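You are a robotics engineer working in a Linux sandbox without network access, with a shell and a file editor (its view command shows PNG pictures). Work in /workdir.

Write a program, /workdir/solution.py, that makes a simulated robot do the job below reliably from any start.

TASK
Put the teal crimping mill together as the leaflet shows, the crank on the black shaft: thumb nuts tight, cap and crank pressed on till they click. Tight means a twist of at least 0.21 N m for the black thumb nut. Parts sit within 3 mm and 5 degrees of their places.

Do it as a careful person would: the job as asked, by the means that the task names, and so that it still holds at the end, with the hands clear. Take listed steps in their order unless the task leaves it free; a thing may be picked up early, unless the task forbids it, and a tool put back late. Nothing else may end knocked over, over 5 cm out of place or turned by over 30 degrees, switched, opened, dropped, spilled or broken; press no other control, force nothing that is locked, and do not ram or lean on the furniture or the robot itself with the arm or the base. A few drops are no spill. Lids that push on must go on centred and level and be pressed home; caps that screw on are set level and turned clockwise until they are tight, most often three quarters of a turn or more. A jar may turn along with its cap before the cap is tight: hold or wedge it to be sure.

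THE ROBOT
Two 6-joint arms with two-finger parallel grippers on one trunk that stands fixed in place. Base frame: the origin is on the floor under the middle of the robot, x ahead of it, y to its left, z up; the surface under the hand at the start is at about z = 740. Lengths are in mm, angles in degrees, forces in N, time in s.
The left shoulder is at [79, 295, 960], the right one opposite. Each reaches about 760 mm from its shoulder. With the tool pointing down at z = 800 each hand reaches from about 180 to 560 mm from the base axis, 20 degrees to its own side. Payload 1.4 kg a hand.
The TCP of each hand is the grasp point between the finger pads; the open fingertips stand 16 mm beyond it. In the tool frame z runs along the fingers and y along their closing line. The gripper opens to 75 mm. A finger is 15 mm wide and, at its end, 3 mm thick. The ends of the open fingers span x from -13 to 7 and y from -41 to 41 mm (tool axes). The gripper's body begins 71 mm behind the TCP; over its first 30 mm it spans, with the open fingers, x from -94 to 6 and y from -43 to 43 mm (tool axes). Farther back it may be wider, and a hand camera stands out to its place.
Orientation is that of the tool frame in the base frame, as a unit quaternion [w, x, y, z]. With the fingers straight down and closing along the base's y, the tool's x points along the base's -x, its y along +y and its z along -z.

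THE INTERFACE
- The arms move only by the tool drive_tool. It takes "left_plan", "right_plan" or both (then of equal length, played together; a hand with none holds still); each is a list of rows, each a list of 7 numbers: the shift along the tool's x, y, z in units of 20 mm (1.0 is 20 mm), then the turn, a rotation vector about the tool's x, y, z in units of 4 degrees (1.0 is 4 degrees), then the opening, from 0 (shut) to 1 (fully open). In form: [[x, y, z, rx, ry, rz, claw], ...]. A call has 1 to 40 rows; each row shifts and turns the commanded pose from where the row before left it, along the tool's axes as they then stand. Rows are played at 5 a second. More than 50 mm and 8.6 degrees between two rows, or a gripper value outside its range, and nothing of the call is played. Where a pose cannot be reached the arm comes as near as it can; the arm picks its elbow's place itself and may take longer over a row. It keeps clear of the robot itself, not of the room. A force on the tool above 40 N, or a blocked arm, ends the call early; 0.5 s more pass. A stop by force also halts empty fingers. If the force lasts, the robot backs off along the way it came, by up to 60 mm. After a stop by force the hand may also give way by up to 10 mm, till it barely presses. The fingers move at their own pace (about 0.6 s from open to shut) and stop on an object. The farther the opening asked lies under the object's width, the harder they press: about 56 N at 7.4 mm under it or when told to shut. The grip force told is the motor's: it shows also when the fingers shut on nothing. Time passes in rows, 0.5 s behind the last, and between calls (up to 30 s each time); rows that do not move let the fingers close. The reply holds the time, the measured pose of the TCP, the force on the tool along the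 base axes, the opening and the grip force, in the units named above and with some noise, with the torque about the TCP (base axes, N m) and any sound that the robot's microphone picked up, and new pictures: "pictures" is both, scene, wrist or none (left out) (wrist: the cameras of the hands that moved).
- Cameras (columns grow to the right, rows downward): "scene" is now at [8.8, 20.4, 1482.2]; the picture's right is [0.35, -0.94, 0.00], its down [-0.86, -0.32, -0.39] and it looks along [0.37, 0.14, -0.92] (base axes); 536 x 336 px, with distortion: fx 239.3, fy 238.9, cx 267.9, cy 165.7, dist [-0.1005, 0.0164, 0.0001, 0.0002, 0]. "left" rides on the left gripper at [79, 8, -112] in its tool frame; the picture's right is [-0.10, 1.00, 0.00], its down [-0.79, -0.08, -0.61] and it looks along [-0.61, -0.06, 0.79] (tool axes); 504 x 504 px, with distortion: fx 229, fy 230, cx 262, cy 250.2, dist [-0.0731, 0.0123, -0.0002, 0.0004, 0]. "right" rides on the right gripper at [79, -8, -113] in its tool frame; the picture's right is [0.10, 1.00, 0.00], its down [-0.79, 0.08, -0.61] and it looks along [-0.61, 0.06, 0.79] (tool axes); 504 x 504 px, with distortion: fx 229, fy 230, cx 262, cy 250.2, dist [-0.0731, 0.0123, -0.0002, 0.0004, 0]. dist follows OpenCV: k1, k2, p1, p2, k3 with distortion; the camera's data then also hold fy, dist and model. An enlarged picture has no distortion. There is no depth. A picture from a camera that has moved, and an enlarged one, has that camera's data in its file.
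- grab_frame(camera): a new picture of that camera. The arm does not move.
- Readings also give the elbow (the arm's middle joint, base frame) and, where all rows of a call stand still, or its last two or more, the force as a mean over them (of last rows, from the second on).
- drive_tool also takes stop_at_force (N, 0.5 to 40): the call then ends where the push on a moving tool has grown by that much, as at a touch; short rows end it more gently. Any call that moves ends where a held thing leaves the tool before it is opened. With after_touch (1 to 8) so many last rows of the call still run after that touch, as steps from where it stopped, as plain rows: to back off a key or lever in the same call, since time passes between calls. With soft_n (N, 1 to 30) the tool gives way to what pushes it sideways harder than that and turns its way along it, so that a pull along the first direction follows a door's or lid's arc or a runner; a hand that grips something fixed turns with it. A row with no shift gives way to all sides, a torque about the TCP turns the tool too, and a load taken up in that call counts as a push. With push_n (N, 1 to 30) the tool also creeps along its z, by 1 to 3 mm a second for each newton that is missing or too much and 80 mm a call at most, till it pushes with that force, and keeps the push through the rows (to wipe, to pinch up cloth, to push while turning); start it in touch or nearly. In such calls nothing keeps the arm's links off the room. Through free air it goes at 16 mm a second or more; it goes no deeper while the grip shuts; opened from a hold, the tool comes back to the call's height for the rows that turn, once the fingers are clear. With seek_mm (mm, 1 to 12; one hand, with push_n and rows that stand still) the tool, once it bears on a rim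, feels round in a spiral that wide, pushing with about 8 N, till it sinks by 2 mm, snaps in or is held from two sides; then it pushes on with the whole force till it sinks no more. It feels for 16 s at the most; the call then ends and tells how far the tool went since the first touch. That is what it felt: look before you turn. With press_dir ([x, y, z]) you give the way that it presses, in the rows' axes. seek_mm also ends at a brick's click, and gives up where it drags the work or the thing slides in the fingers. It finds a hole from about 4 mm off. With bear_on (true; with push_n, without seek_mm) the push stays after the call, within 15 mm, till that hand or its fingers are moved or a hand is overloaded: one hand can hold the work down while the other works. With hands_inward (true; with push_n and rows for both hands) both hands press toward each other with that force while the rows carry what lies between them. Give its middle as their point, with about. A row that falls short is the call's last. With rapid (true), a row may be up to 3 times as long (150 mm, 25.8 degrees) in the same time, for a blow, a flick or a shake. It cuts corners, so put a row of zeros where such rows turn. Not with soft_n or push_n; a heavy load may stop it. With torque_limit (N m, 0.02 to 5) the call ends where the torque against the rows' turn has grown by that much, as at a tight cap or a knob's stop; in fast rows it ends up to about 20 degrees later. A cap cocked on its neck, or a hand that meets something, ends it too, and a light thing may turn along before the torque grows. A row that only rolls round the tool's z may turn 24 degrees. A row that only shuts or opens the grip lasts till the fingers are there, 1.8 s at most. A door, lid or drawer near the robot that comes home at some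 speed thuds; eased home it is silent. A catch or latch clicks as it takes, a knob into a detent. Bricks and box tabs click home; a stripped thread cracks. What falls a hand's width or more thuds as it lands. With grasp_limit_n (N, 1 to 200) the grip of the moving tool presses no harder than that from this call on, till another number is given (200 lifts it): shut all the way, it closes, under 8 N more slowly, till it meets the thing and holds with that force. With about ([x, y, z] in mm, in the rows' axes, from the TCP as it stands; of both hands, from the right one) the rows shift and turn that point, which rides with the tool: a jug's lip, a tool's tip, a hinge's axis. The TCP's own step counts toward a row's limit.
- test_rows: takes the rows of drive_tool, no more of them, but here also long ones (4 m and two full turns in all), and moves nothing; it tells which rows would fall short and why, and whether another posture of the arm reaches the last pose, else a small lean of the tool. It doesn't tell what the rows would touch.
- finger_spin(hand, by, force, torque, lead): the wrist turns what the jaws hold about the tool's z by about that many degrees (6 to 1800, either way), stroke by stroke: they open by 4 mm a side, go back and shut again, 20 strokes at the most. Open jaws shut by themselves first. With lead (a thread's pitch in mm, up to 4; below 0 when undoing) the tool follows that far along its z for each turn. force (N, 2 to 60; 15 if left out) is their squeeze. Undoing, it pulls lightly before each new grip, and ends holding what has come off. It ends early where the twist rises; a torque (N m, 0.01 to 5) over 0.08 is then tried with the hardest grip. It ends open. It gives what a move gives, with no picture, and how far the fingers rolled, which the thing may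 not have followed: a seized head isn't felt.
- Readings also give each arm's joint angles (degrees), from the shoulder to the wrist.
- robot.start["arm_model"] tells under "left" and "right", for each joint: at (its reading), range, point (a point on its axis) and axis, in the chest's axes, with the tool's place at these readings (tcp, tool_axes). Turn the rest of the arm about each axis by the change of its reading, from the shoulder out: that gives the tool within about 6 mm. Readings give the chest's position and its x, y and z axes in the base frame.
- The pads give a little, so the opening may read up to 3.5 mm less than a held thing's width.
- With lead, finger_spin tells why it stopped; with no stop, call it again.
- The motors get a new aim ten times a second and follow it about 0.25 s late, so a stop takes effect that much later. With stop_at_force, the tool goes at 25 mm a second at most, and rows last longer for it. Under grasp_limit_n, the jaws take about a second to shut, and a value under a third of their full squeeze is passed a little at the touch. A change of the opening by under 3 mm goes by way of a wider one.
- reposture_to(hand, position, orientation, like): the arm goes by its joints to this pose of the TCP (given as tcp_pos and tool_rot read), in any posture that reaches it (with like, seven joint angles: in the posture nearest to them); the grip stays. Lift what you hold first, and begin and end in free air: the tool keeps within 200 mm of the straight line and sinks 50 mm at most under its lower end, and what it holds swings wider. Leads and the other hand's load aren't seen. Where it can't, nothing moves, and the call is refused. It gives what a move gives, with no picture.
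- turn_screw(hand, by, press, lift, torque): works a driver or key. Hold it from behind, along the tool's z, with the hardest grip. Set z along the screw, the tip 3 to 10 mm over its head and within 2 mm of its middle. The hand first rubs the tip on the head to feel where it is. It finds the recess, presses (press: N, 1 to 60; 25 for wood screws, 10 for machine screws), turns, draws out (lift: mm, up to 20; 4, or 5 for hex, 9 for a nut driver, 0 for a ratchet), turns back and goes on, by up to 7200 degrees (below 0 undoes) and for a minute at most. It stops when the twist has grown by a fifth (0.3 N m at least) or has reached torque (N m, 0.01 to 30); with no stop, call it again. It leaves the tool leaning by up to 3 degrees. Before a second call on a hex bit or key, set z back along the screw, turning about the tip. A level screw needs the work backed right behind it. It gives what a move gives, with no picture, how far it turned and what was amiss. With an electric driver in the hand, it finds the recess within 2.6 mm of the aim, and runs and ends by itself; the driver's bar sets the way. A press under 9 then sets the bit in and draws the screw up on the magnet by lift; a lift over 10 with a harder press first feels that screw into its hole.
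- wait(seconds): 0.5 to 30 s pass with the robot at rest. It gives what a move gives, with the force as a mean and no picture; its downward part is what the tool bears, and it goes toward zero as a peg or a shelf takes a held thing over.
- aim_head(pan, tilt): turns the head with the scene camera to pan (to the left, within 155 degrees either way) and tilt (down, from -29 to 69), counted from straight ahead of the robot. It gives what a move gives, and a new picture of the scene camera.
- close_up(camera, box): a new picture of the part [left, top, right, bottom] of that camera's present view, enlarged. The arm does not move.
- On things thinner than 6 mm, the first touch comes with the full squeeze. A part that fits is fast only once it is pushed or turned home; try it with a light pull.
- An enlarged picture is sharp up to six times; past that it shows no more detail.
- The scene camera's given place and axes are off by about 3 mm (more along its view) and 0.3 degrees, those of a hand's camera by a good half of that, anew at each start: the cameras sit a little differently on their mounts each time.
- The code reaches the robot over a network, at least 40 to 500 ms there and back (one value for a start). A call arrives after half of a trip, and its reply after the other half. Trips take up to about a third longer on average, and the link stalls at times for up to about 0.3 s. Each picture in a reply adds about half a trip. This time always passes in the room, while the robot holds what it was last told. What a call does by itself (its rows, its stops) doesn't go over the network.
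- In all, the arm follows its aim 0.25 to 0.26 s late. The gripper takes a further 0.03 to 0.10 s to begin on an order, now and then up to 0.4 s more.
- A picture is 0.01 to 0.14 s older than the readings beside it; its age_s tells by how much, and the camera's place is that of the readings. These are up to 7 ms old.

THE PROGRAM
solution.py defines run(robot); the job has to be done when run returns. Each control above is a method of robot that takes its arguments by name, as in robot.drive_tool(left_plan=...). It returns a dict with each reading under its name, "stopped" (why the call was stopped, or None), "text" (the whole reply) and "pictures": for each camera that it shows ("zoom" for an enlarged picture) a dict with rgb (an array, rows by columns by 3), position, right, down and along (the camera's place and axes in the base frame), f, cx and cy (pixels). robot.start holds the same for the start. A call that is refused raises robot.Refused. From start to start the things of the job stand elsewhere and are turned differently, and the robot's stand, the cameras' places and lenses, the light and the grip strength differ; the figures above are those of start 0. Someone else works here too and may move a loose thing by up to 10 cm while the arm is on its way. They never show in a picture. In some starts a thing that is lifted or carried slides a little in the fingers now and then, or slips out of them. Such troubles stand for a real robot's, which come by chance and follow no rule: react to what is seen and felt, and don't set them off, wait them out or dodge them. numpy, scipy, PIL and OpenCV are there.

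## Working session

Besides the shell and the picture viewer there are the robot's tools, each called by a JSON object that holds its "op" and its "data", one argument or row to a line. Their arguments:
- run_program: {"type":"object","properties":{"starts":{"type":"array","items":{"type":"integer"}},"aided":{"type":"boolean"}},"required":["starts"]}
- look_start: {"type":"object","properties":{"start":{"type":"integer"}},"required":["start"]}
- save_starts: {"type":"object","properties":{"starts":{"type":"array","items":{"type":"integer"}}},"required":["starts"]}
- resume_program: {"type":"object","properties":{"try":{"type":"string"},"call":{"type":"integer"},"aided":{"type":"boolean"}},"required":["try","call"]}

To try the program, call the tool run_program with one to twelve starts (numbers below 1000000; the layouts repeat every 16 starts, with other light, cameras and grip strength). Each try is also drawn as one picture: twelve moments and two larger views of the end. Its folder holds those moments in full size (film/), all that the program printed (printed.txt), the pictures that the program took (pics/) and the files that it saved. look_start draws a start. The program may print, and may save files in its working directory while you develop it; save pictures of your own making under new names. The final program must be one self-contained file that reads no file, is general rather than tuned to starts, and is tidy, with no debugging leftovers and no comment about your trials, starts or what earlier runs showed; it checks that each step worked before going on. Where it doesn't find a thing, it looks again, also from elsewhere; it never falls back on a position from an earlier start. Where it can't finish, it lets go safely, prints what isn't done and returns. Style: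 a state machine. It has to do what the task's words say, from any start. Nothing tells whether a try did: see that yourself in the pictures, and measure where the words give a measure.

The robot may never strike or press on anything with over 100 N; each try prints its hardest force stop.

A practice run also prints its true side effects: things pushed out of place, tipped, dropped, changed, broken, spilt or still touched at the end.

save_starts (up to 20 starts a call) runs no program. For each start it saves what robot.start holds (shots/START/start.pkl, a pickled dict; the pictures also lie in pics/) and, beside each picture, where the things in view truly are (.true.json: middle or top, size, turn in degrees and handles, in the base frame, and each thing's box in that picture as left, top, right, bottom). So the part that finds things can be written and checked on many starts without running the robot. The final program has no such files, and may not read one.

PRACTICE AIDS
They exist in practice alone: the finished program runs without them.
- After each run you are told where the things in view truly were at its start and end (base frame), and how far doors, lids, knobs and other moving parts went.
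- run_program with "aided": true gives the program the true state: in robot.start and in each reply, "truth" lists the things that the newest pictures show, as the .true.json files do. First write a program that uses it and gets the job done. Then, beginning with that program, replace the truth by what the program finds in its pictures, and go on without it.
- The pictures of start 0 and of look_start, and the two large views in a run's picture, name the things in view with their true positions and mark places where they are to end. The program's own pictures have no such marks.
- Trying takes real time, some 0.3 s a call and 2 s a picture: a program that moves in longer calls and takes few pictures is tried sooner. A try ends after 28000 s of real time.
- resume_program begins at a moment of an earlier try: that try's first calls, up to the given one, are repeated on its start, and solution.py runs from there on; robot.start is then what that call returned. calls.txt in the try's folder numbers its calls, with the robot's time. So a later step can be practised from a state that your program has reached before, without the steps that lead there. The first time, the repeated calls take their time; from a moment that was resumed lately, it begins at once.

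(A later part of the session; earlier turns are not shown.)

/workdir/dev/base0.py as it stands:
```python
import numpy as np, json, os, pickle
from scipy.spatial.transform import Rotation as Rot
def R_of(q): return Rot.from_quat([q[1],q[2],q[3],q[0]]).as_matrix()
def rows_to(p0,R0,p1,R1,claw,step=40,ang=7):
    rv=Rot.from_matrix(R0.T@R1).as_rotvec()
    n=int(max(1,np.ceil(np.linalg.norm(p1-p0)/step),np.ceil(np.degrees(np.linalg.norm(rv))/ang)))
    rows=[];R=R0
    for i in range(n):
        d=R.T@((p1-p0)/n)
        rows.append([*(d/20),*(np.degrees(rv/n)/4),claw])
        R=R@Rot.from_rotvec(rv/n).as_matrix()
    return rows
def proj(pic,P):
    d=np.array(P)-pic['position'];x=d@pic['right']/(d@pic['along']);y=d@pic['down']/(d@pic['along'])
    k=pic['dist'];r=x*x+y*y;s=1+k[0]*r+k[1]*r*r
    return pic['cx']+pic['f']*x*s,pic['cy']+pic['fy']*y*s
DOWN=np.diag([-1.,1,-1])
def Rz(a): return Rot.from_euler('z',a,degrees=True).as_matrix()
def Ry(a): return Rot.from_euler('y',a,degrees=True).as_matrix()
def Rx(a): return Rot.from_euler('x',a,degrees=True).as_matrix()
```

{"op": "run_program", "data": {
  "starts": [0]
}}

```text
start 0: the program ran to its end; ended at 12 s after 10 calls; force stops 0; side effects: none; picture: runs/004_start0/film.png
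truly, at the start (base frame, mm): brass bush middle [267.0, 141.0, 749.0], turned -162.0 degrees; silver shafted roller middle [496.0, 193.0, 754.0], turned -16.0 degrees; nylon gear middle [205.0, -10.0, 748.0], turned -87.0 degrees; brass bush middle [459.0, 68.0, 749.0], turned -110.0 degrees; black shafted roller middle [397.0, 342.0, 808.0], turned -91.0 degrees; nylon gear middle [499.0, 6.0, 748.0], turned -119.0 degrees; bridge bar middle [323.0, -151.0, 762.0], turned -118.0 degrees; black thumb nut middle [324.0, 348.0, 748.0], turned -80.0 degrees; black thumb nut middle [297.0, 82.0, 748.0], turned -90.0 degrees; red shaft cap middle [326.0, 158.0, 746.0], turned -87.0 degrees; red crank middle [255.0, -190.0, 756.0], turned 128.0 degrees; parts board middle [299.0, -139.0, 752.0], turned -118.0 degrees; roller block middle [397.0, 307.0, 753.0], turned -91.0 degrees; pink crepe daisy middle [363.0, 460.0, 781.0], turned -90.0 degrees; white crepe daisy middle [438.0, 460.0, 781.0], turned -90.0 degrees; stem block middle [398.0, 500.0, 757.0], turned -90.0 degrees
truly, at the end (base frame, mm): brass bush middle [267.0, 141.0, 749.0], turned -162.0 degrees; silver shafted roller middle [496.0, 193.0, 754.0], turned -16.0 degrees; nylon gear middle [205.0, -10.0, 748.0], turned -87.0 degrees; brass bush middle [459.0, 68.0, 749.0], turned -110.0 degrees; black shafted roller middle [397.0, 342.0, 808.0], turned -91.0 degrees; nylon gear middle [499.0, 6.0, 748.0], turned -119.0 degrees; bridge bar middle [323.0, -151.0, 762.0], turned -118.0 degrees; black thumb nut middle [324.0, 348.0, 748.0], turned -80.0 degrees; black thumb nut middle [297.0, 82.0, 748.0], turned -90.0 degrees; red shaft cap middle [326.0, 158.0, 746.0], turned -87.0 degrees; red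 crank middle [255.0, -190.0, 756.0], turned 128.0 degrees; name plate middle [248.0, 515.0, 769.0], turned -90.0 degrees; slotted block middle [248.0, 515.0, 749.0], turned -90.0 degrees; pink crepe daisy middle [363.0, 460.0, 781.0], turned -90.0 degrees; parts board middle [299.0, -139.0, 752.0], turned -118.0 degrees; white crepe daisy middle [438.0, 540.0, 781.0], turned -90.0 degrees
t: 11.2
left_tcp_pos: [198.5, 520.3, 1019.7]
left_tool_rot: [0.003, -0.001, 1.0, 0.006]
left_wrist_force: [-0.3, -1.2, -0.6]
left_moment: [0.0, 0.01, 0.03]
left_width: 75.0
left_gripper_force: 0.0
left_joint angles: [-50.2, 3.0, 0.0, 92.4, 83.9, 90.2, -50.1]
left_elbow: [82.2, 325.1, 1226.8]
right_tcp_pos: [402.0, -29.7, 1006.1]
right_tool_rot: [0.178, 0.0, 0.984, 0.007]
right_wrist_force: [-3.4, -1.8, -2.6]
right_moment: [0.05, -0.05, 0.04]
right_width: 74.9
right_gripper_force: 0.0
right_joint angles: [39.5, 30.8, 0.0, 58.8, 73.8, 102.2, 37.8]
right_elbow: [181.2, -201.4, 1186.5]
right joints allow a turn about the tool's z of: [80.0, -160.0]
chest position: [-0.1, -0.0, 959.9]
chest axes: [[1.0, 0.0, 0.0], [0.0, 1.0, 0.0], [0.0, 0.0, 1.0]]
head pan, tilt: [0.0, 60.0]
```

```bash
cd /workdir && cat > dev/mont.py <<'EOF'
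import sys,cv2,numpy as np
def montage(files,out,cols=2,scale=1.0):
    ims=[cv2.imread(f) if isinstance(f,str) else f for f in files]
    if scale!=1: ims=[cv2.resize(i,None,fx=scale,fy=scale,interpolation=cv2.INTER_AREA if scale<1 else cv2.INTER_CUBIC) for i in ims]
    h=max(i.shape[0] for i in ims);w=max(i.shape[1] for i in ims)
    rows=(len(ims)+cols-1)//cols
    M=np.zeros((rows*h,cols*w,3),np.uint8)
    for k,i in enumerate(ims):
        M[k//cols*h:k//cols*h+i.shape[0],k%cols*w:k%cols*w+i.shape[1]]=i
        if isinstance(files[k],str):
            cv2.putText(M,files[k].split('/')[-1][:-4],(k%cols*w+2,k//cols*h+12),0,0.4,(0,255,255),1)
    cv2.imwrite(out,M)
if __name__=='__main__':
    montage(sys.argv[4:],sys.argv[1],int(sys.argv[2]),float(sys.argv[3]))
EOF
ls runs/004_start0/pics/*.png; python3 dev/mont.py /tmp/m.png 2 1 runs/004_start0/pics/00[5-9]_zoom.png runs/004_start0/pics/010_right.png
```

```text
runs/004_start0/pics/000_left.png
runs/004_start0/pics/000_right.png
runs/004_start0/pics/000_scene.png
runs/004_start0/pics/004_scene.png
runs/004_start0/pics/005_zoom.png
runs/004_start0/pics/006_zoom.png
runs/004_start0/pics/007_zoom.png
runs/004_start0/pics/008_zoom.png
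runs/004_start0/pics/009_zoom.png
runs/004_start0/pics/010_right.png
runs/004_start0/pics/011_zoom.png
```

View /tmp/m.png

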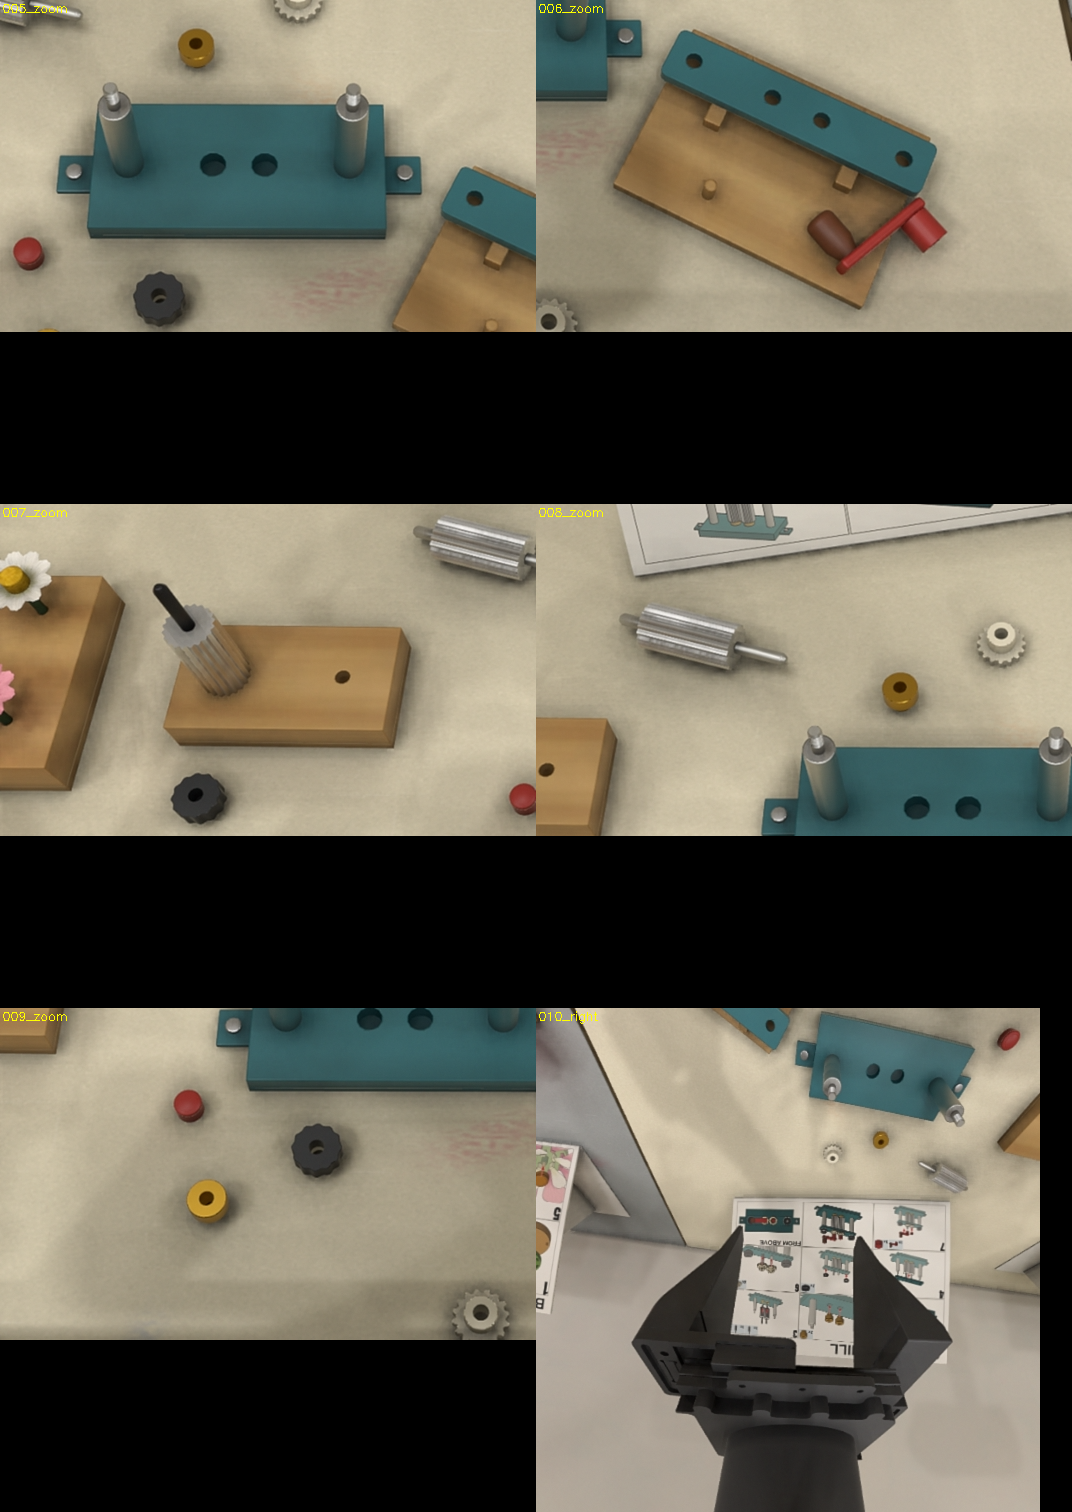

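```bash
cd /workdir && cat dev/base0.py > solution.py; cat >> solution.py <<'EOF'
def run(robot):
    r=robot.start
    h='right'
    p=np.array(r[h+'_tcp_pos']);R=R_of(r[h+'_tool_rot'])
    r=robot.drive_tool(right_plan=rows_to(p,R,np.array([470,40,1060.]),Ry(-55)@DOWN,1),pictures='wrist')
    print(r['text'][:600])
    robot.close_up(camera='right',box=[130,0,390,260])
    for b in ([150,20,270,140],[250,20,370,140],[150,110,270,230],[250,110,370,230]):
        robot.close_up(camera='right',box=b)
EOF
```

```text
(no output)
```

{"op": "resume_program", "data": {
  "try": "runs/004_start0",
  "call": 10
}}

```text
start 0: the program ran to its end; ended at 14 s after 6 calls; force stops 0; side effects: none; picture: runs/005_start0/film.png
truly, at the start (base frame, mm): brass bush middle [267.0, 141.0, 749.0], turned -162.0 degrees; silver shafted roller middle [496.0, 193.0, 754.0], turned -16.0 degrees; nylon gear middle [205.0, -10.0, 748.0], turned -87.0 degrees; brass bush middle [459.0, 68.0, 749.0], turned -110.0 degrees; black shafted roller middle [397.0, 342.0, 808.0], turned -91.0 degrees; nylon gear middle [499.0, 6.0, 748.0], turned -119.0 degrees; bridge bar middle [323.0, -151.0, 762.0], turned -118.0 degrees; black thumb nut middle [324.0, 348.0, 748.0], turned -80.0 degrees; black thumb nut middle [297.0, 82.0, 748.0], turned -90.0 degrees; red shaft cap middle [326.0, 158.0, 746.0], turned -87.0 degrees; red crank middle [255.0, -190.0, 756.0], turned 128.0 degrees; parts board middle [299.0, -139.0, 752.0], turned -118.0 degrees; roller block middle [397.0, 307.0, 753.0], turned -91.0 degrees; pink crepe daisy middle [363.0, 460.0, 781.0], turned -90.0 degrees; white crepe daisy middle [438.0, 460.0, 781.0], turned -90.0 degrees; stem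 block middle [398.0, 500.0, 757.0], turned -90.0 degrees
truly, at the end (base frame, mm): brass bush middle [267.0, 141.0, 749.0], turned -162.0 degrees; silver shafted roller middle [496.0, 193.0, 754.0], turned -16.0 degrees; nylon gear middle [205.0, -10.0, 748.0], turned -87.0 degrees; brass bush middle [459.0, 68.0, 749.0], turned -110.0 degrees; black shafted roller middle [397.0, 342.0, 808.0], turned -91.0 degrees; nylon gear middle [499.0, 6.0, 748.0], turned -119.0 degrees; bridge bar middle [323.0, -151.0, 762.0], turned -118.0 degrees; black thumb nut middle [324.0, 348.0, 748.0], turned -80.0 degrees; black thumb nut middle [297.0, 82.0, 748.0], turned -90.0 degrees; red shaft cap middle [326.0, 158.0, 746.0], turned -87.0 degrees; red crank middle [255.0, -190.0, 756.0], turned 128.0 degrees; name plate middle [248.0, 515.0, 769.0], turned -90.0 degrees; slotted block middle [248.0, 515.0, 749.0], turned -90.0 degrees; pink crepe daisy middle [363.0, 460.0, 781.0], turned -90.0 degrees; leaflet middle [684.0, 58.0, 873.0], turned -79.0 degrees; white crepe daisy middle [438.0, 540.0, 781.0], turned -90.0 degrees
t: 13.1
left_tcp_pos: [198.8, 520.5, 1019.9]
left_tool_rot: [0.003, -0.001, 1.0, 0.006]
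left_wrist_force: [-1.1, -0.7, -1.1]
left_moment: [0.05, 0.01, -0.02]
left_width: 75.0
left_gripper_force: 0.1
left_joint angles: [-50.2, 3.0, 0.0, 92.4, 83.9, 90.2, -50.1]
left_elbow: [82.5, 327.1, 1219.8]
right_tcp_pos: [470.3, 38.9, 1059.7]
right_tool_rot: [0.459, 0.002, 0.889, 0.0]
right_wrist_force: [-0.3, -0.5, -0.5]
right_moment: [0.02, 0.02, 0.01]
right_width: 74.9
right_gripper_force: 0.2
right_joint angles: [48.5, 31.5, 0.0, 58.3, 47.4, 127.7, 33.4]
right_elbow: [163.8, -184.1, 1183.9]
right joint
```

```bash
cd /workdir && ls runs/005_start0/pics/*.png; python3 - <<'EOF'
import cv2,glob,sys
sys.path.insert(0,'dev')
from mont import montage
fs=sorted(glob.glob('runs/005_start0/pics/*zoom.png'))
montage([cv2.rotate(cv2.imread(f),cv2.ROTATE_180) for f in fs[-5:]][::-1],'/tmp/m.png',3)
EOF
```

```text
runs/005_start0/pics/013_zoom.png
runs/005_start0/pics/014_right.png
runs/005_start0/pics/015_zoom.png
runs/005_start0/pics/016_zoom.png
runs/005_start0/pics/017_zoom.png
runs/005_start0/pics/018_zoom.png
runs/005_start0/pics/019_zoom.png
```

View /tmp/m.png

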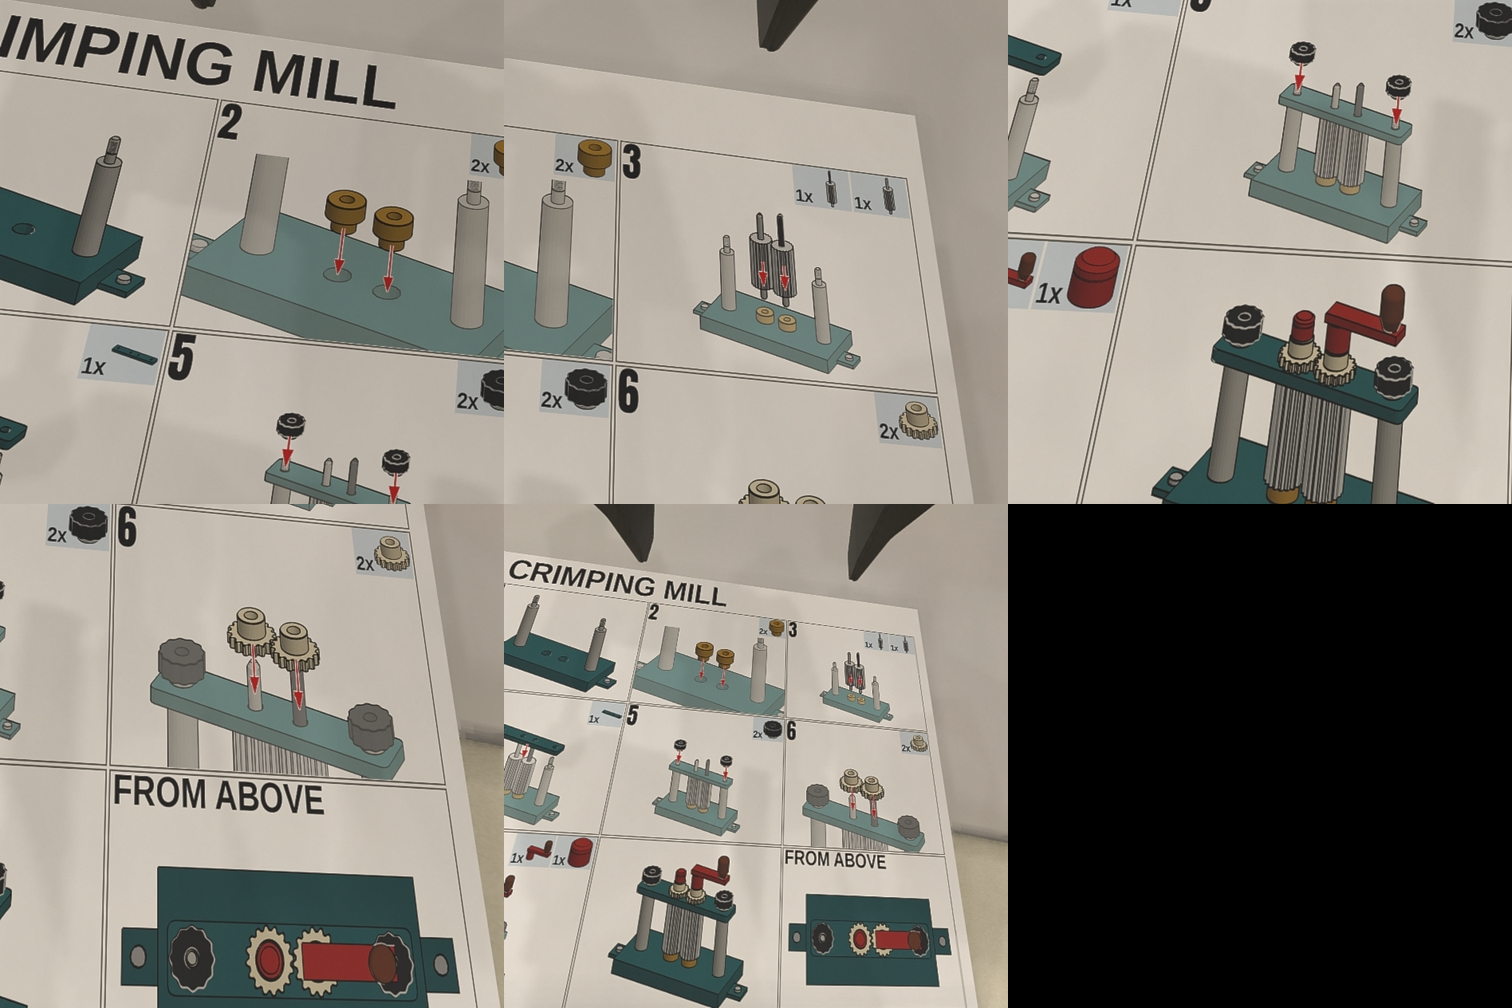

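```bash
cd /workdir
cat dev/base0.py > solution.py; cat >> solution.py <<'EOF'
def run(robot):
    s=robot.start
    plans={}
    for h,sg in (('left',1),('right',-1)):
        p=np.array(s[h+'_tcp_pos']);R=R_of(s[h+'_tool_rot'])
        tgt=np.array([200,sg*520,1020.])
        plans[h+'_plan']=rows_to(p,R,tgt,DOWN,1)
    n=max(len(v) for v in plans.values())
    for v in plans.values(): v+= [[0,0,0,0,0,0,1]]*(n-len(v))
    robot.drive_tool(**plans)
    r=robot.aim_head(pan=0,tilt=62)
    pic=r['pictures']['scene']
    json.dump(r['truth'],open('truth.json','w'))
    for P in ([400,200,745],[400,-200,745]):
        u,v=proj(pic,P)
        z=robot.close_up(camera='scene',box=[u-75,v-75,u+75,v+75])
    r=robot.aim_head(pan=0,tilt=45)
    z=robot.close_up(camera='scene',box=[190,80,350,220])
EOF
```

```text
(no output)
```

{"op": "run_program", "data": {
  "starts": [1,2,3,13],
  "aided": true
}}

```text
start 1: the program ran to its end; ended at 6 s after 6 calls; force stops 0; side effects: none; picture: runs/006_start1/film.png
truly, at the start (base frame, mm): brass bush middle [375.0, 348.0, 749.0], turned 104.0 degrees; silver shafted roller middle [279.0, 211.0, 754.0], turned 151.0 degrees; nylon gear middle [312.0, -57.0, 748.0], turned 68.0 degrees; brass bush middle [593.0, 41.0, 749.0], turned 128.0 degrees; black shafted roller middle [523.0, 290.0, 808.0], turned -64.0 degrees; nylon gear middle [421.0, -97.0, 748.0], turned -76.0 degrees; bridge bar middle [546.0, -179.0, 762.0], turned -97.0 degrees; black thumb nut middle [309.0, 82.0, 748.0], turned 67.0 degrees; black thumb nut middle [388.0, 51.0, 748.0], turned 175.0 degrees; red shaft cap middle [401.0, 125.0, 746.0], turned 85.0 degrees; red crank middle [302.0, -197.0, 749.0], turned -1.0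 degrees; roller block middle [538.0, 258.0, 753.0], turned -64.0 degrees; parts board middle [520.0, -175.0, 752.0], turned -97.0 degrees; pink crepe daisy middle [463.0, 460.0, 781.0], turned -90.0 degrees; large petal middle [354.0, -410.0, 767.0], turned 0.0 degrees; name plate middle [348.0, 515.0, 769.0], turned -90.0 degrees
truly, at the end (base frame, mm): brass bush middle [375.0, 348.0, 749.0], turned 104.0 degrees; silver shafted roller middle [279.0, 211.0, 754.0], turned 151.0 degrees; nylon gear middle [312.0, -57.0, 748.0], turned 68.0 degrees; brass bush middle [593.0, 41.0, 749.0], turned 128.0 degrees; black shafted roller middle [523.0, 290.0, 808.0], turned -64.0 degrees; nylon gear middle [421.0, -97.0, 748.0], turned -76.0 degrees; bridge bar middle [546.0, -179.0, 762.0], turned -97.0 degrees; black thumb nut middle [309.0, 82.0, 748.0], turned 67.0 degrees; black thumb nut middle [388.0, 51.0, 748.0], turned 175.0 degrees; red shaft cap middle [401.0, 125.0, 746.0], turned 85.0 degrees; red crank middle [302.0, -197.0, 749.0], turned -1.0 degrees; large petal middle [354.0, -480.0, 767.0], turned 0.0 degrees; large petal middle [354.0, -550.0, 767.0], turned 0.0 degrees; name plate middle [348.0, 515.0, 769.0], turned -90.0 degrees; petal drying bar middle [323.0, -515.0, 750.0], turned -90.0 degrees; large petal middle [354.0, -410.0, 767.0], turned 0.0 degrees

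start 2: the program ran to its end; ended at 6 s after 6 calls; force stops 0; side effects: none; picture: runs/006_start2/film.png
truly, at the start (base frame, mm): brass bush middle [390.0, 308.0, 749.0], turned 131.0 degrees; silver shafted roller middle [588.0, 321.0, 754.0], turned 72.0 degrees; nylon gear middle [369.0, -193.0, 748.0], turned -36.0 degrees; brass bush middle [321.0, 269.0, 749.0], turned -12.0 degrees; black shafted roller middle [522.0, 219.0, 808.0], turned -94.0 degrees; nylon gear middle [402.0, 157.0, 748.0], turned 87.0 degrees; bridge bar middle [521.0, -262.0, 762.0], turned -84.0 degrees; black thumb nut middle [313.0, 121.0, 748.0], turned -86.0 degrees; black thumb nut middle [549.0, -9.0, 748.0], turned -162.0 degrees; red shaft cap middle [312.0, -79.0, 746.0], turned -140.0 degrees; red crank middle [372.0, -3.0, 749.0], turned -9.0 degrees; name plate middle [348.0, 465.0, 769.0], turned -90.0 degrees; slotted block middle [348.0, 465.0, 749.0], turned -90.0 degrees; pink crepe daisy middle [463.0, 410.0, 781.0], turned -90.0 degrees; dry foam block middle [353.0, 685.0, 766.0], turned -88.0 degrees; stem block middle [498.0, 450.0, 757.0], turned -90.0 degrees
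truly, at the end (base frame, mm): brass bush middle [390.0, 308.0, 749.0], turned 131.0 degrees; silver shafted roller middle [588.0, 321.0, 754.0], turned 72.0 degrees; nylon gear middle [369.0, -193.0, 748.0], turned -36.0 degrees; brass bush middle [321.0, 269.0, 749.0], turned -12.0 degrees; black shafted roller middle [522.0, 219.0, 808.0], turned -94.0 degrees; nylon gear middle [402.0, 157.0, 748.0], turned 87.0 degrees; bridge bar middle [521.0, -262.0, 762.0], turned -84.0 degrees; black thumb nut middle [313.0, 121.0, 748.0], turned -86.0 degrees; black thumb nut middle [549.0, -9.0, 748.0], turned -162.0 degrees; red shaft cap middle [312.0, -79.0, 746.0], turned -140.0 degrees; red crank middle [372.0, -3.0, 749.0], turned -9.0 degrees; large petal middle [354.0, -530.0, 767.0], turned 0.0 degrees; large petal middle [354.0, -460.0, 767.0], turned 0.0 degrees; name plate middle [348.0, 465.0, 769.0], turned -90.0 degrees; large petal middle [354.0, -600.0, 767.0], turned 0.0 degrees; petal drying bar middle [323.0, -565.0, 750.0], turned -90.0 degrees

start 3: the program ran to its end; ended at 6 s after 6 calls; force stops 0; side effects: none; picture: runs/006_start3/film.png
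truly, at the start (base frame, mm): brass bush middle [403.0, 181.0, 749.0], turned -147.0 degrees; silver shafted roller middle [531.0, -86.0, 754.0], turned 0.0 degrees; nylon gear middle [578.0, -200.0, 748.0], turned -48.0 degrees; brass bush middle [427.0, 271.0, 749.0], turned -178.0 degrees; black shafted roller middle [493.0, 187.0, 808.0], turned -53.0 degrees; nylon gear middle [340.0, -198.0, 748.0], turned 30.0 degrees; bridge bar middle [496.0, -297.0, 762.0], turned -79.0 degrees; black thumb nut middle [589.0, 19.0, 748.0], turned -47.0 degrees; black thumb nut middle [318.0, -76.0, 748.0], turned -108.0 degrees; red shaft cap middle [274.0, -55.0, 746.0], turned 35.0 degrees; red crank middle [290.0, -362.0, 749.0], turned -173.0 degrees; parts board middle [469.0, -303.0, 752.0], turned -79.0 degrees; large petal middle [304.0, -510.0, 767.0], turned 0.0 degrees; large petal middle [434.0, -510.0, 767.0], turned 0.0 degrees; roller block middle [514.0, 159.0, 753.0], turned -53.0 degrees; pink crepe daisy middle [413.0, 360.0, 781.0], turned -90.0 degrees
truly, at the end (base frame, mm): brass bush middle [403.0, 181.0, 749.0], turned -147.0 degrees; silver shafted roller middle [531.0, -86.0, 754.0], turned 0.0 degrees; nylon gear middle [578.0, -200.0, 748.0], turned -48.0 degrees; brass bush middle [427.0, 271.0, 749.0], turned -178.0 degrees; black shafted roller middle [493.0, 187.0, 808.0], turned -53.0 degrees; nylon gear middle [340.0, -198.0, 748.0], turned 30.0 degrees; bridge bar middle [496.0, -297.0, 762.0], turned -79.0 degrees; black thumb nut middle [589.0, 19.0, 748.0], turned -47.0 degrees; black thumb nut middle [318.0, -76.0, 748.0], turned -108.0 degrees; red shaft cap middle [274.0, -55.0, 746.0], turned 35.0 degrees; red crank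 middle [290.0, -362.0, 749.0], turned -173.0 degrees; large petal middle [304.0, -510.0, 767.0], turned 0.0 degrees; large petal middle [304.0, -580.0, 767.0], turned 0.0 degrees; name plate middle [298.0, 415.0, 769.0], turned -90.0 degrees; large petal middle [304.0, -650.0, 767.0], turned 0.0 degrees; dry foam block middle [303.0, 635.0, 766.0], turned -88.0 degrees

start 13: the program ran to its end; ended at 7 s after 6 calls; force stops 0; side effects: none; picture: runs/006_start13/film.png
truly, at the start (base frame, mm): brass bush middle [357.0, -69.0, 749.0], turned -144.0 degrees; silver shafted roller middle [555.0, -37.0, 757.0], turned -96.0 degrees; nylon gear middle [464.0, 54.0, 748.0], turned -158.0 degrees; brass bush middle [384.0, -24.0, 749.0], turned -135.0 degrees; black shafted roller middle [560.0, 147.0, 808.0], turned -107.0 degrees; nylon gear middle [366.0, -232.0, 748.0], turned -67.0 degrees; bridge bar middle [479.0, -349.0, 762.0], turned -81.0 degrees; black thumb nut middle [357.0, -122.0, 748.0], turned 8.0 degrees; black thumb nut middle [575.0, -202.0, 748.0], turned -33.0 degrees; red shaft cap middle [569.0, -88.0, 746.0], turned 159.0 degrees; red crank middle [386.0, -382.0, 753.0], turned -98.0 degrees; parts board middle [452.0, -353.0, 752.0], turned -81.0 degrees; pink crepe daisy middle [463.0, 310.0, 781.0], turned -90.0 degrees; roller block middle [550.0, 114.0, 753.0], turned -107.0 degrees; name plate middle [348.0, 365.0, 769.0], turned -90.0 degrees; large petal middle [354.0, -560.0, 767.0], turned 0.0 degrees
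truly, at the end (base frame, mm): brass bush middle [357.0, -69.0, 749.0], turned -144.0 degrees; silver shafted roller middle [555.0, -37.0, 757.0], turned -96.0 degrees; nylon gear middle [464.0, 54.0, 748.0], turned -158.0 degrees; brass bush middle [384.0, -24.0, 749.0], turned -135.0 degrees; black shafted roller middle [560.0, 147.0, 808.0], turned -107.0 degrees; nylon gear middle [366.0, -232.0, 748.0], turned -67.0 degrees; bridge bar middle [479.0, -349.0, 762.0], turned -81.0 degrees; black thumb nut middle [357.0, -122.0, 748.0], turned 8.0 degrees; black thumb nut middle [575.0, -202.0, 748.0], turned -33.0 degrees; red shaft cap middle [569.0, -88.0, 746.0], turned 159.0 degrees; red crank middle [386.0, -382.0, 753.0], turned -98.0 degrees; large petal middle [354.0, -560.0, 767.0], turned 0.0 degrees; dry foam block middle [353.0, 585.0, 766.0], turned -88.0 degrees; large petal middle [354.0, -630.0, 767.0], turned 0.0 degrees; name plate middle [348.0, 365.0, 769.0], turned -90.0 degrees; petal drying bar middle [323.0, -665.0, 750.0], turned -90.0 degrees
```

```bash
cd /workdir; ls runs; python3 dev/mont.py /tmp/m.png 3 0.8 $(for d in runs/00[6-9]*; do ls $d/pics/*zoom.png; done)
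```

```text
002_start1
003_start0
004_start0
005_start0
006_start1
006_start13
006_start2
006_start3
```

View /tmp/m.png

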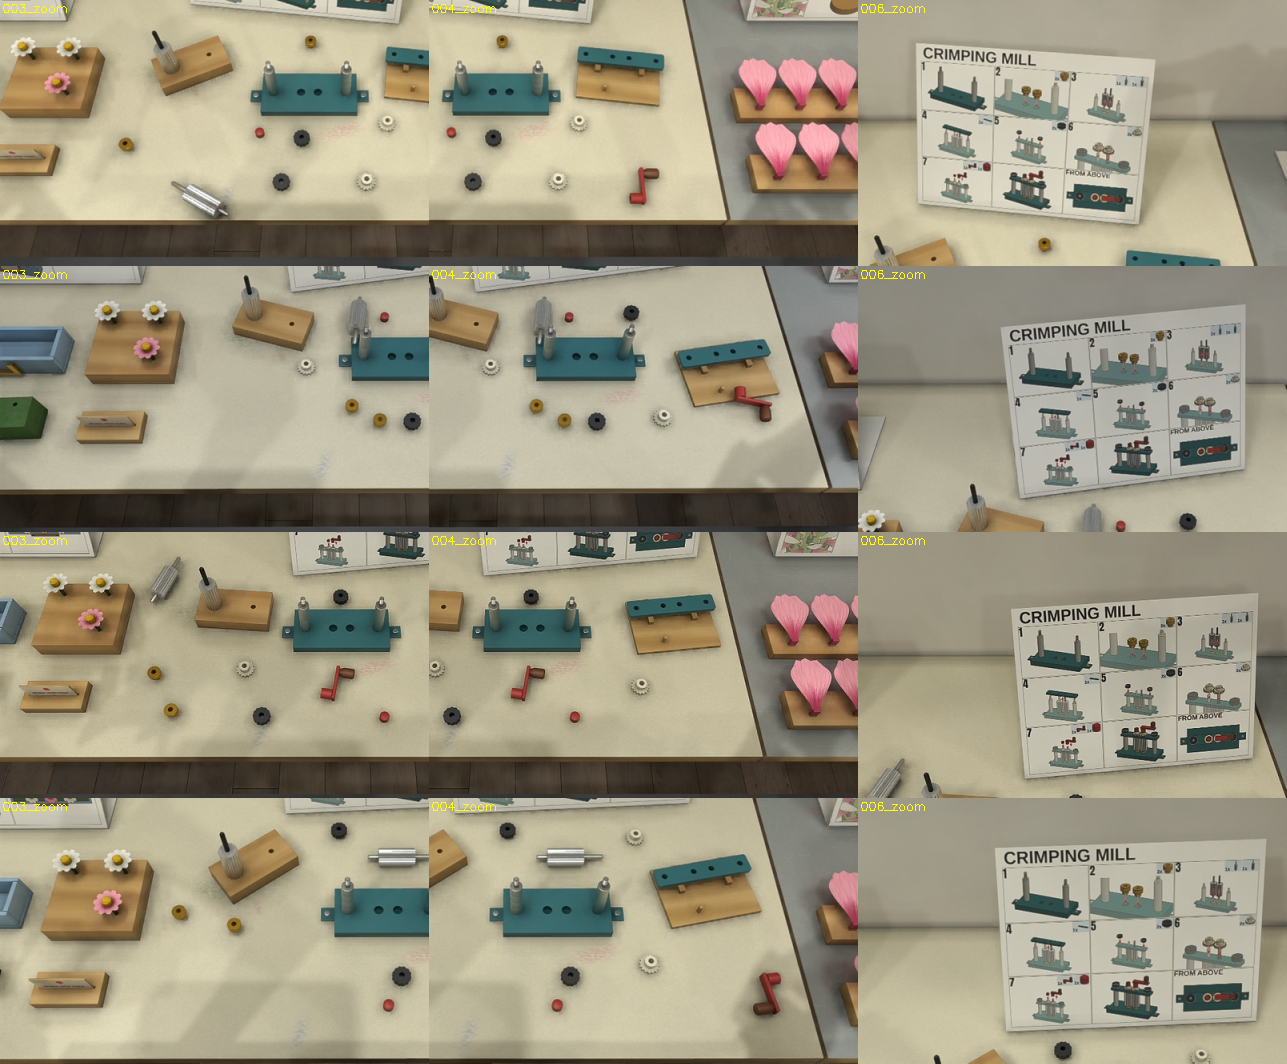

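```bash
cd /workdir && cat > dev/cam.py <<'EOF'
import json,cv2,numpy as np
def load(path):
    path=path.rsplit('.',1)[0] if path.endswith(('.png','.json')) else path
    d=json.load(open(path+'.json'))
    for k in ('position','right','down','along','dist'):
        if k in d: d[k]=np.array(d[k],float)
    d['rgb']=cv2.imread(path+'.png')[:,:,::-1].copy()
    return d
def ray(pic,u,v):
    x=(u-pic['cx'])/pic['f'];y=(v-pic['cy'])/pic.get('fy',pic['f'])
    if 'dist' in pic:
        k=pic['dist'];x0,y0=x,y
        for i in range(20):
            r=x*x+y*y;s=1+k[0]*r+k[1]*r*r;x=x0/s;y=y0/s
    return x*pic['right']+y*pic['down']+pic['along']
def on_z(pic,u,v,z):
    d=ray(pic,u,v);return pic['position']+d*(z-pic['position'][2])/d[2]
EOF
python3 - <<'EOF'
import sys;sys.path.insert(0,'/workdir/dev')
from cam import *
np.set_printoptions(precision=1,suppress=True)
p=load('/workdir/runs/004_start0/pics/005_zoom')
print({k:v for k,v in p.items() if k!='rgb'})
print('front bottom',on_z(p,89,238,740),on_z(p,386,238,740))
for z in (756,758,760): print(z,'front top',on_z(p,88,228,z),on_z(p,386,228,z),'back',on_z(p,101,104,z),on_z(p,383,105,z),'holes',on_z(p,213,165,z),on_z(p,264.5,165,z))
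for z in (830,840,850,860): print(z,on_z(p,110,89,z),on_z(p,353,90,z))
cv2.imwrite('/tmp/m.png',cv2.resize(p['rgb'][70:250,40:440,::-1],None,fx=3,fy=3,interpolation=cv2.INTER_CUBIC))
EOF
```

```text
{'position': array([  20.6,   -0. , 1489.6]), 'right': array([-0., -1.,  0.]), 'down': array([-0.9,  0. , -0.5]), 'along': array([ 0.5,  0. , -0.9]), 'f': 1406.7, 'cx': 312.2, 'cy': 72.5, 'age_s': 0.087}
front bottom [343.1 128.6 740. ] [343.1 -42.5 740. ]
756 front top [342.3 126.9 756. ] [342.3 -41.8 756. ] back [422.3 125.5 756. ] [421.6 -42.1 756. ] holes [382.   57.5 756. ] [382.   27.7 756. ]
758 front top [341.5 126.6 758. ] [341.4 -41.7 758. ] back [421.2 125.2 758. ] [420.5 -42.  758. ] holes [381.   57.4 758. ] [381.   27.6 758. ]
760 front top [340.6 126.2 760. ] [340.6 -41.5 760. ] back [420.1 124.9 760. ] [419.5 -41.8 760. ] holes [380.   57.2 760. ] [380.   27.5 760. ]
830 [391.  108.7 830. ] [390.4 -21.9 830. ]
840 [385.4 107.1 840. ] [384.8 -21.6 840. ]
850 [379.8 105.4 850. ] [379.2 -21.3 850. ]
860 [374.2 103.8 860. ] [373.6 -20.9 860. ]
```

View /tmp/m.png

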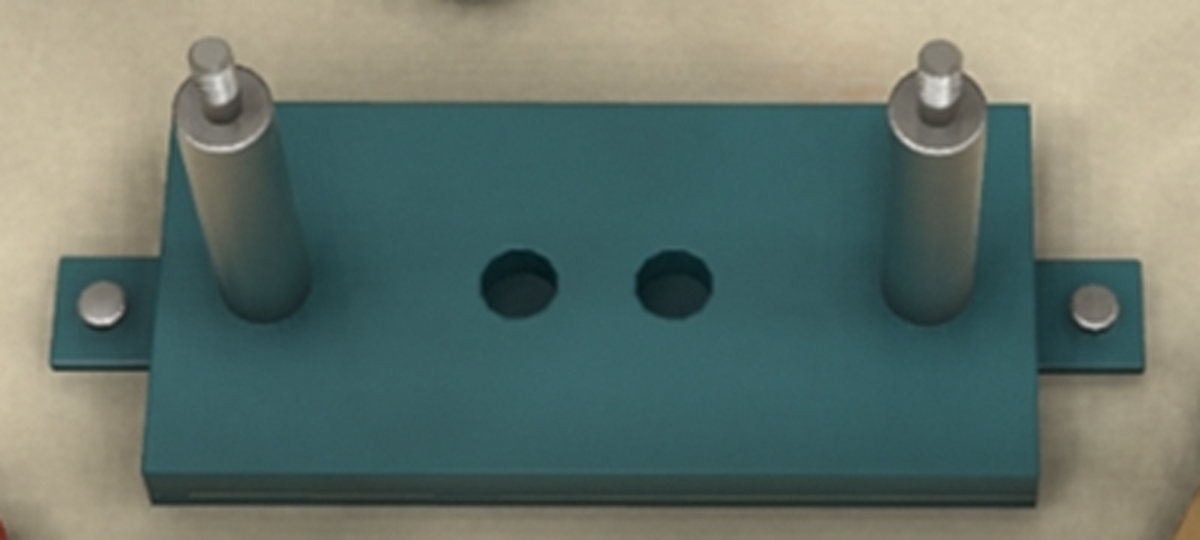

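```bash
cd /workdir && cat > dev/base1.py <<'EOF'
LOG=[]
def log(tag,r,**kw):
    d={k:v for k,v in r.items() if k not in('pictures',)}
    d['pics']={k:v for k,v in r.get('pictures',{}).items()}
    d['tag']=tag;d.update(kw);LOG.append(d)
def dump(): pickle.dump(LOG,open('log.pkl','wb'))
class H:
    def __init__(s,robot,h):
        s.robot=robot;s.h=h;s.r=robot.start
        s.p=np.array(s.r[h+'_tcp_pos']);s.R=R_of(s.r[h+'_tool_rot']);s.claw=s.r[h+'_width']/75
        s.claw=min(s.claw,1)
    def go(s,p,R,claw=None,step=40,ang=7,**kw):
        if claw is not None: s.claw=claw
        p=np.array(p,float)
        rows=rows_to(s.p,s.R,p,R,s.claw,step,ang)
        while rows:
            s.r=s.robot.drive_tool(**{s.h+'_plan':rows[:40]},**kw);rows=rows[40:]
        s.p=p;s.R=R
        return s.r
    def err(s):
        return np.round(np.array(s.r[s.h+'_tcp_pos'])-s.p,1),np.round(np.degrees(Rot.from_matrix(R_of(s.r[s.h+'_tool_rot'])@s.R.T).as_rotvec()),1)
EOF
cat dev/base0.py dev/base1.py > solution.py; cat >> solution.py <<'EOF'
def run(robot):
    log('start',robot.start)
    A={h:H(robot,h) for h in('left','right')}
    for h,sg in (('left',1),('right',-1)):
        A[h].go([200,sg*520,1020.],DOWN)
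    r=robot.aim_head(pan=0,tilt=62);pic=r['pictures']['scene']
    M=np.array([381,42,790.])
    u,v=proj(pic,M)
    log('scene',robot.close_up(camera='scene',box=[u-45,v-28,u+45,v+28]))
    for h,sg in (('left',1),('right',-1)):
        a=A[h]
        for k,(yaw,tilt,d) in enumerate([(0,0,(30,0,130)),(0,0,(30,0,90)),(0,0,(30,0,130)),(-45,0,(0,-20,100)),(-90,0,(0,-30,100)),(-130,0,(0,-20,100)),(-90,0,(0,-30,100)),(0,0,(60,0,110)),(45,0,(20,30,100)),(80,0,(0,40,100)),(0,-30,(90,0,110)),(-45,-50,(70,-60,130)),(0,0,(120,0,160)),(0,0,(0,120,160)),(0,0,(0,-120,160))]):
            R=Rz(sg*yaw)@Ry(tilt)@DOWN
            p=M+np.array(d)*[1,sg,1]
            r=a.go(p,R,pictures='wrist')
            print(h,k,*a.err(),r['stopped'],r[h+'_joint angles'],r[h+'_wrist_force'])
            log(h,r,k=k)
        a.go([200,sg*520,1020.],DOWN)
    dump()
EOF
```

```text
(no output)
```

{"op": "run_program", "data": {
  "starts": [0]
}}

```text
start 0: the program ran to its end; ended at 78 s after 36 calls; force stops 0; side effects: none; picture: runs/007_start0/film.png
truly, at the start (base frame, mm): brass bush middle [267.0, 141.0, 749.0], turned -162.0 degrees; silver shafted roller middle [496.0, 193.0, 754.0], turned -16.0 degrees; nylon gear middle [205.0, -10.0, 748.0], turned -87.0 degrees; brass bush middle [459.0, 68.0, 749.0], turned -110.0 degrees; black shafted roller middle [397.0, 342.0, 808.0], turned -91.0 degrees; nylon gear middle [499.0, 6.0, 748.0], turned -119.0 degrees; bridge bar middle [323.0, -151.0, 762.0], turned -118.0 degrees; black thumb nut middle [324.0, 348.0, 748.0], turned -80.0 degrees; black thumb nut middle [297.0, 82.0, 748.0], turned -90.0 degrees; red shaft cap middle [326.0, 158.0, 746.0], turned -87.0 degrees; red crank middle [255.0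, -190.0, 756.0], turned 128.0 degrees; parts board middle [299.0, -139.0, 752.0], turned -118.0 degrees; roller block middle [397.0, 307.0, 753.0], turned -91.0 degrees; pink crepe daisy middle [363.0, 460.0, 781.0], turned -90.0 degrees; white crepe daisy middle [438.0, 460.0, 781.0], turned -90.0 degrees; stem block middle [398.0, 500.0, 757.0], turned -90.0 degrees
truly, at the end (base frame, mm): brass bush middle [267.0, 141.0, 749.0], turned -162.0 degrees; silver shafted roller middle [496.0, 193.0, 754.0], turned -16.0 degrees; nylon gear middle [205.0, -10.0, 748.0], turned -87.0 degrees; brass bush middle [459.0, 68.0, 749.0], turned -110.0 degrees; black shafted roller middle [397.0, 342.0, 808.0], turned -91.0 degrees; nylon gear middle [499.0, 6.0, 748.0], turned -119.0 degrees; bridge bar middle [323.0, -151.0, 762.0], turned -118.0 degrees; black thumb nut middle [324.0, 348.0, 748.0], turned -80.0 degrees; black thumb nut middle [297.0, 82.0, 748.0], turned -90.0 degrees; red shaft cap middle [326.0, 158.0, 746.0], turned -87.0 degrees; red crank middle [255.0, -190.0, 756.0], turned 128.0 degrees; name plate middle [248.0, 515.0, 769.0], turned -90.0 degrees; pink crepe daisy middle [363.0, 460.0, 781.0], turned -90.0 degrees; slotted block middle [248.0, 515.0, 749.0], turned -90.0 degrees; white crepe daisy middle [438.0, 540.0, 781.0], turned -90.0 degrees; stem block middle [398.0, 500.0, 757.0], turned -90.0 degrees
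.8] [-3.8 -6.1 -0.7] None [31.4, 60.1, 0.0, 32.0, 80.7, 90.0, 30.7] [-2.9, 1.2, -2.2]
left 8 [ 1.  -1.4  0.8] [ 0.  -0.1 -0.6] None [28.1, 35.7, 0.0, 77.9, 66.3, 90.1, 72.4] [3.1, -1.2, 0.4]
left 9 [-0.3  0.3 -0.8] [ 0.3  0.4 -0.3] None [28.0, 25.0, 0.0, 94.7, 60.7, 90.1, 107.6] [1.4, 0.2, -0.1]
left 10 [0.6 1.6 4.3] [-0.2 -0.3  0.4] None [35.0, 33.7, 0.0, 79.8, 41.0, 106.8, 31.7] [0.2, -0.6, 1.1]
left 11 [ 1.   0.9 -0.9] [0.2 0.5 0.3] None [37.5, 21.7, 0.0, 104.5, 4.5, 84.5, -4.5] [0.9, -0.7, 0.1]
left 12 [ -5.2 -25.1   4.6] [ -7.8 -17.9 -12.9] None [31.6, 59.7, 0.0, 20.2, 80.6, 90.4, 18.5] [-3.3, 2.2, -0.6]
left 13 [ 16.3   1.6 -47.8] [ -5.4 -13.1 -12.6] None [20.1, 18.6, 0.0, 100.0, 47.4, 87.9, 7.8] [3.3, -1.0, 0.5]
left 14 [-36.3  11.9 -27.3] [ -6.  -14.1 -12.4] None [50.8, 38.8, 0.0, 64.9, 62.0, 95.5, 37.5] [-3.2, 3.4, -0.7]
right 0 [-10.2 -40.1   2. ] [ 1.4 -1.1  0.2] None [38.0, 54.1, 0.0, 38.6, 85.5, 89.6, 37.8] [4.5, 1.8, 0.3]
right 1 [-17.  -45.7   5.6] [0.3 0.2 0.1] None [38.0, 52.1, 0.0, 50.8, 77.1, 89.6, 37.9] [4.4, 3.4, 0.6]
right 2 [-12.4 -41.8   8.7] [ 1.6 -1.5  0.1] None [38.0, 52.7, 0.0, 39.6, 85.5, 89.6, 37.9] [-4.3, -3.0, -1.2]
right 3 [-16.  -46.4   6.8] [-0.   0.1 -0.4] None [45.9, 53.4, 0.0, 45.8, 80.9, 90.0, 1.3] [1.1, 1.5, 1.1]
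right 4 [-16.5 -46.7   5.5] [-0.  -0.2 -0.3] None [50.5, 51.4, 0.0, 49.8, 78.6, 90.1, -39.1] [3.3, 2.6, 0.6]
right 5 [-15.9 -46.4   5.4] [-0.2  0.2 -0.4] None [51.6, 41.6, 0.0, 67.2, 71.4, 90.0, -78.0] [-1.8, -3.3, -1.5]
right 6 [-18.3 -44.5   9.1] [ 0.6 -0.5  0.3] None [50.8, 50.6, 0.0, 50.4, 78.2, 90.1, -39.4] [-2.6, -1.8, 0.4]
right 7 [-40.2 -21.9   0.4] [ 1.3 -3.6 45.4] None [43.4, 60.0, 0.0, 32.0, 84.2, 90.1, -2.1] [-1.7, -1.5, -0.5]
right 8 [-16.5 -49.5  -0.7] [ 0.   0.  45.3] None [35.5, 43.3, 0.0, 65.5, 71.1, 90.0, 35.2] [2.1, 1.9, 0.5]
right 9 [ -4.  -61.1  -1.3] [ 0.1 -0.1 45.3] None [31.4, 33.7, 0.0, 81.6, 64.6, 89.9, 66.1] [-0.9, 0.4, -1.6]
right 10 [-55.3 -12.    1.4] [ 0.2 -0.4 44.6] None [42.6, 30.9, 0.0, 85.7, 32.9, 88.9, -1.6] [0.4, 1.7, 0.4]
right 11 [-94.  -40.1   0.5] [ 0.  -0.3 44.6] None [41.6, 20.6, 0.0, 103.7, 16.9, 55.3, -35.7] [-0.5, 0.6, 0.2]
right 12 [-79.1  21.   -0.1] [ 12.2 -15.6  57.2] None [43.8, 60.7, 0.0, 19.1, 82.6, 82.6, -12.8] [-1.6, -1.1, -0.5]
right 13 [ 69.1 -28.  -45.3] [ 10.9 -11.6  56.9] None [25.2, 36.4, 0.0, 72.6, 60.3, 79.0, -31.1] [0.7, 0.4, -0.8]
right 14 [-133.1 -140.5  -30.5] [ 11.1 -11.4  56.9] None [57.8, 18.9, 0.0, 95.6, 50.7, 86.1, 1.1] [1.2, 0.8, -0.6]
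```

```bash
cd /workdir; d=$(ls -d runs/* | tail -1); python3 dev/mont.py /tmp/m.png 5 0.55 $(ls $d/pics/*left.png | tail -15)
```

```text
(no output)
```

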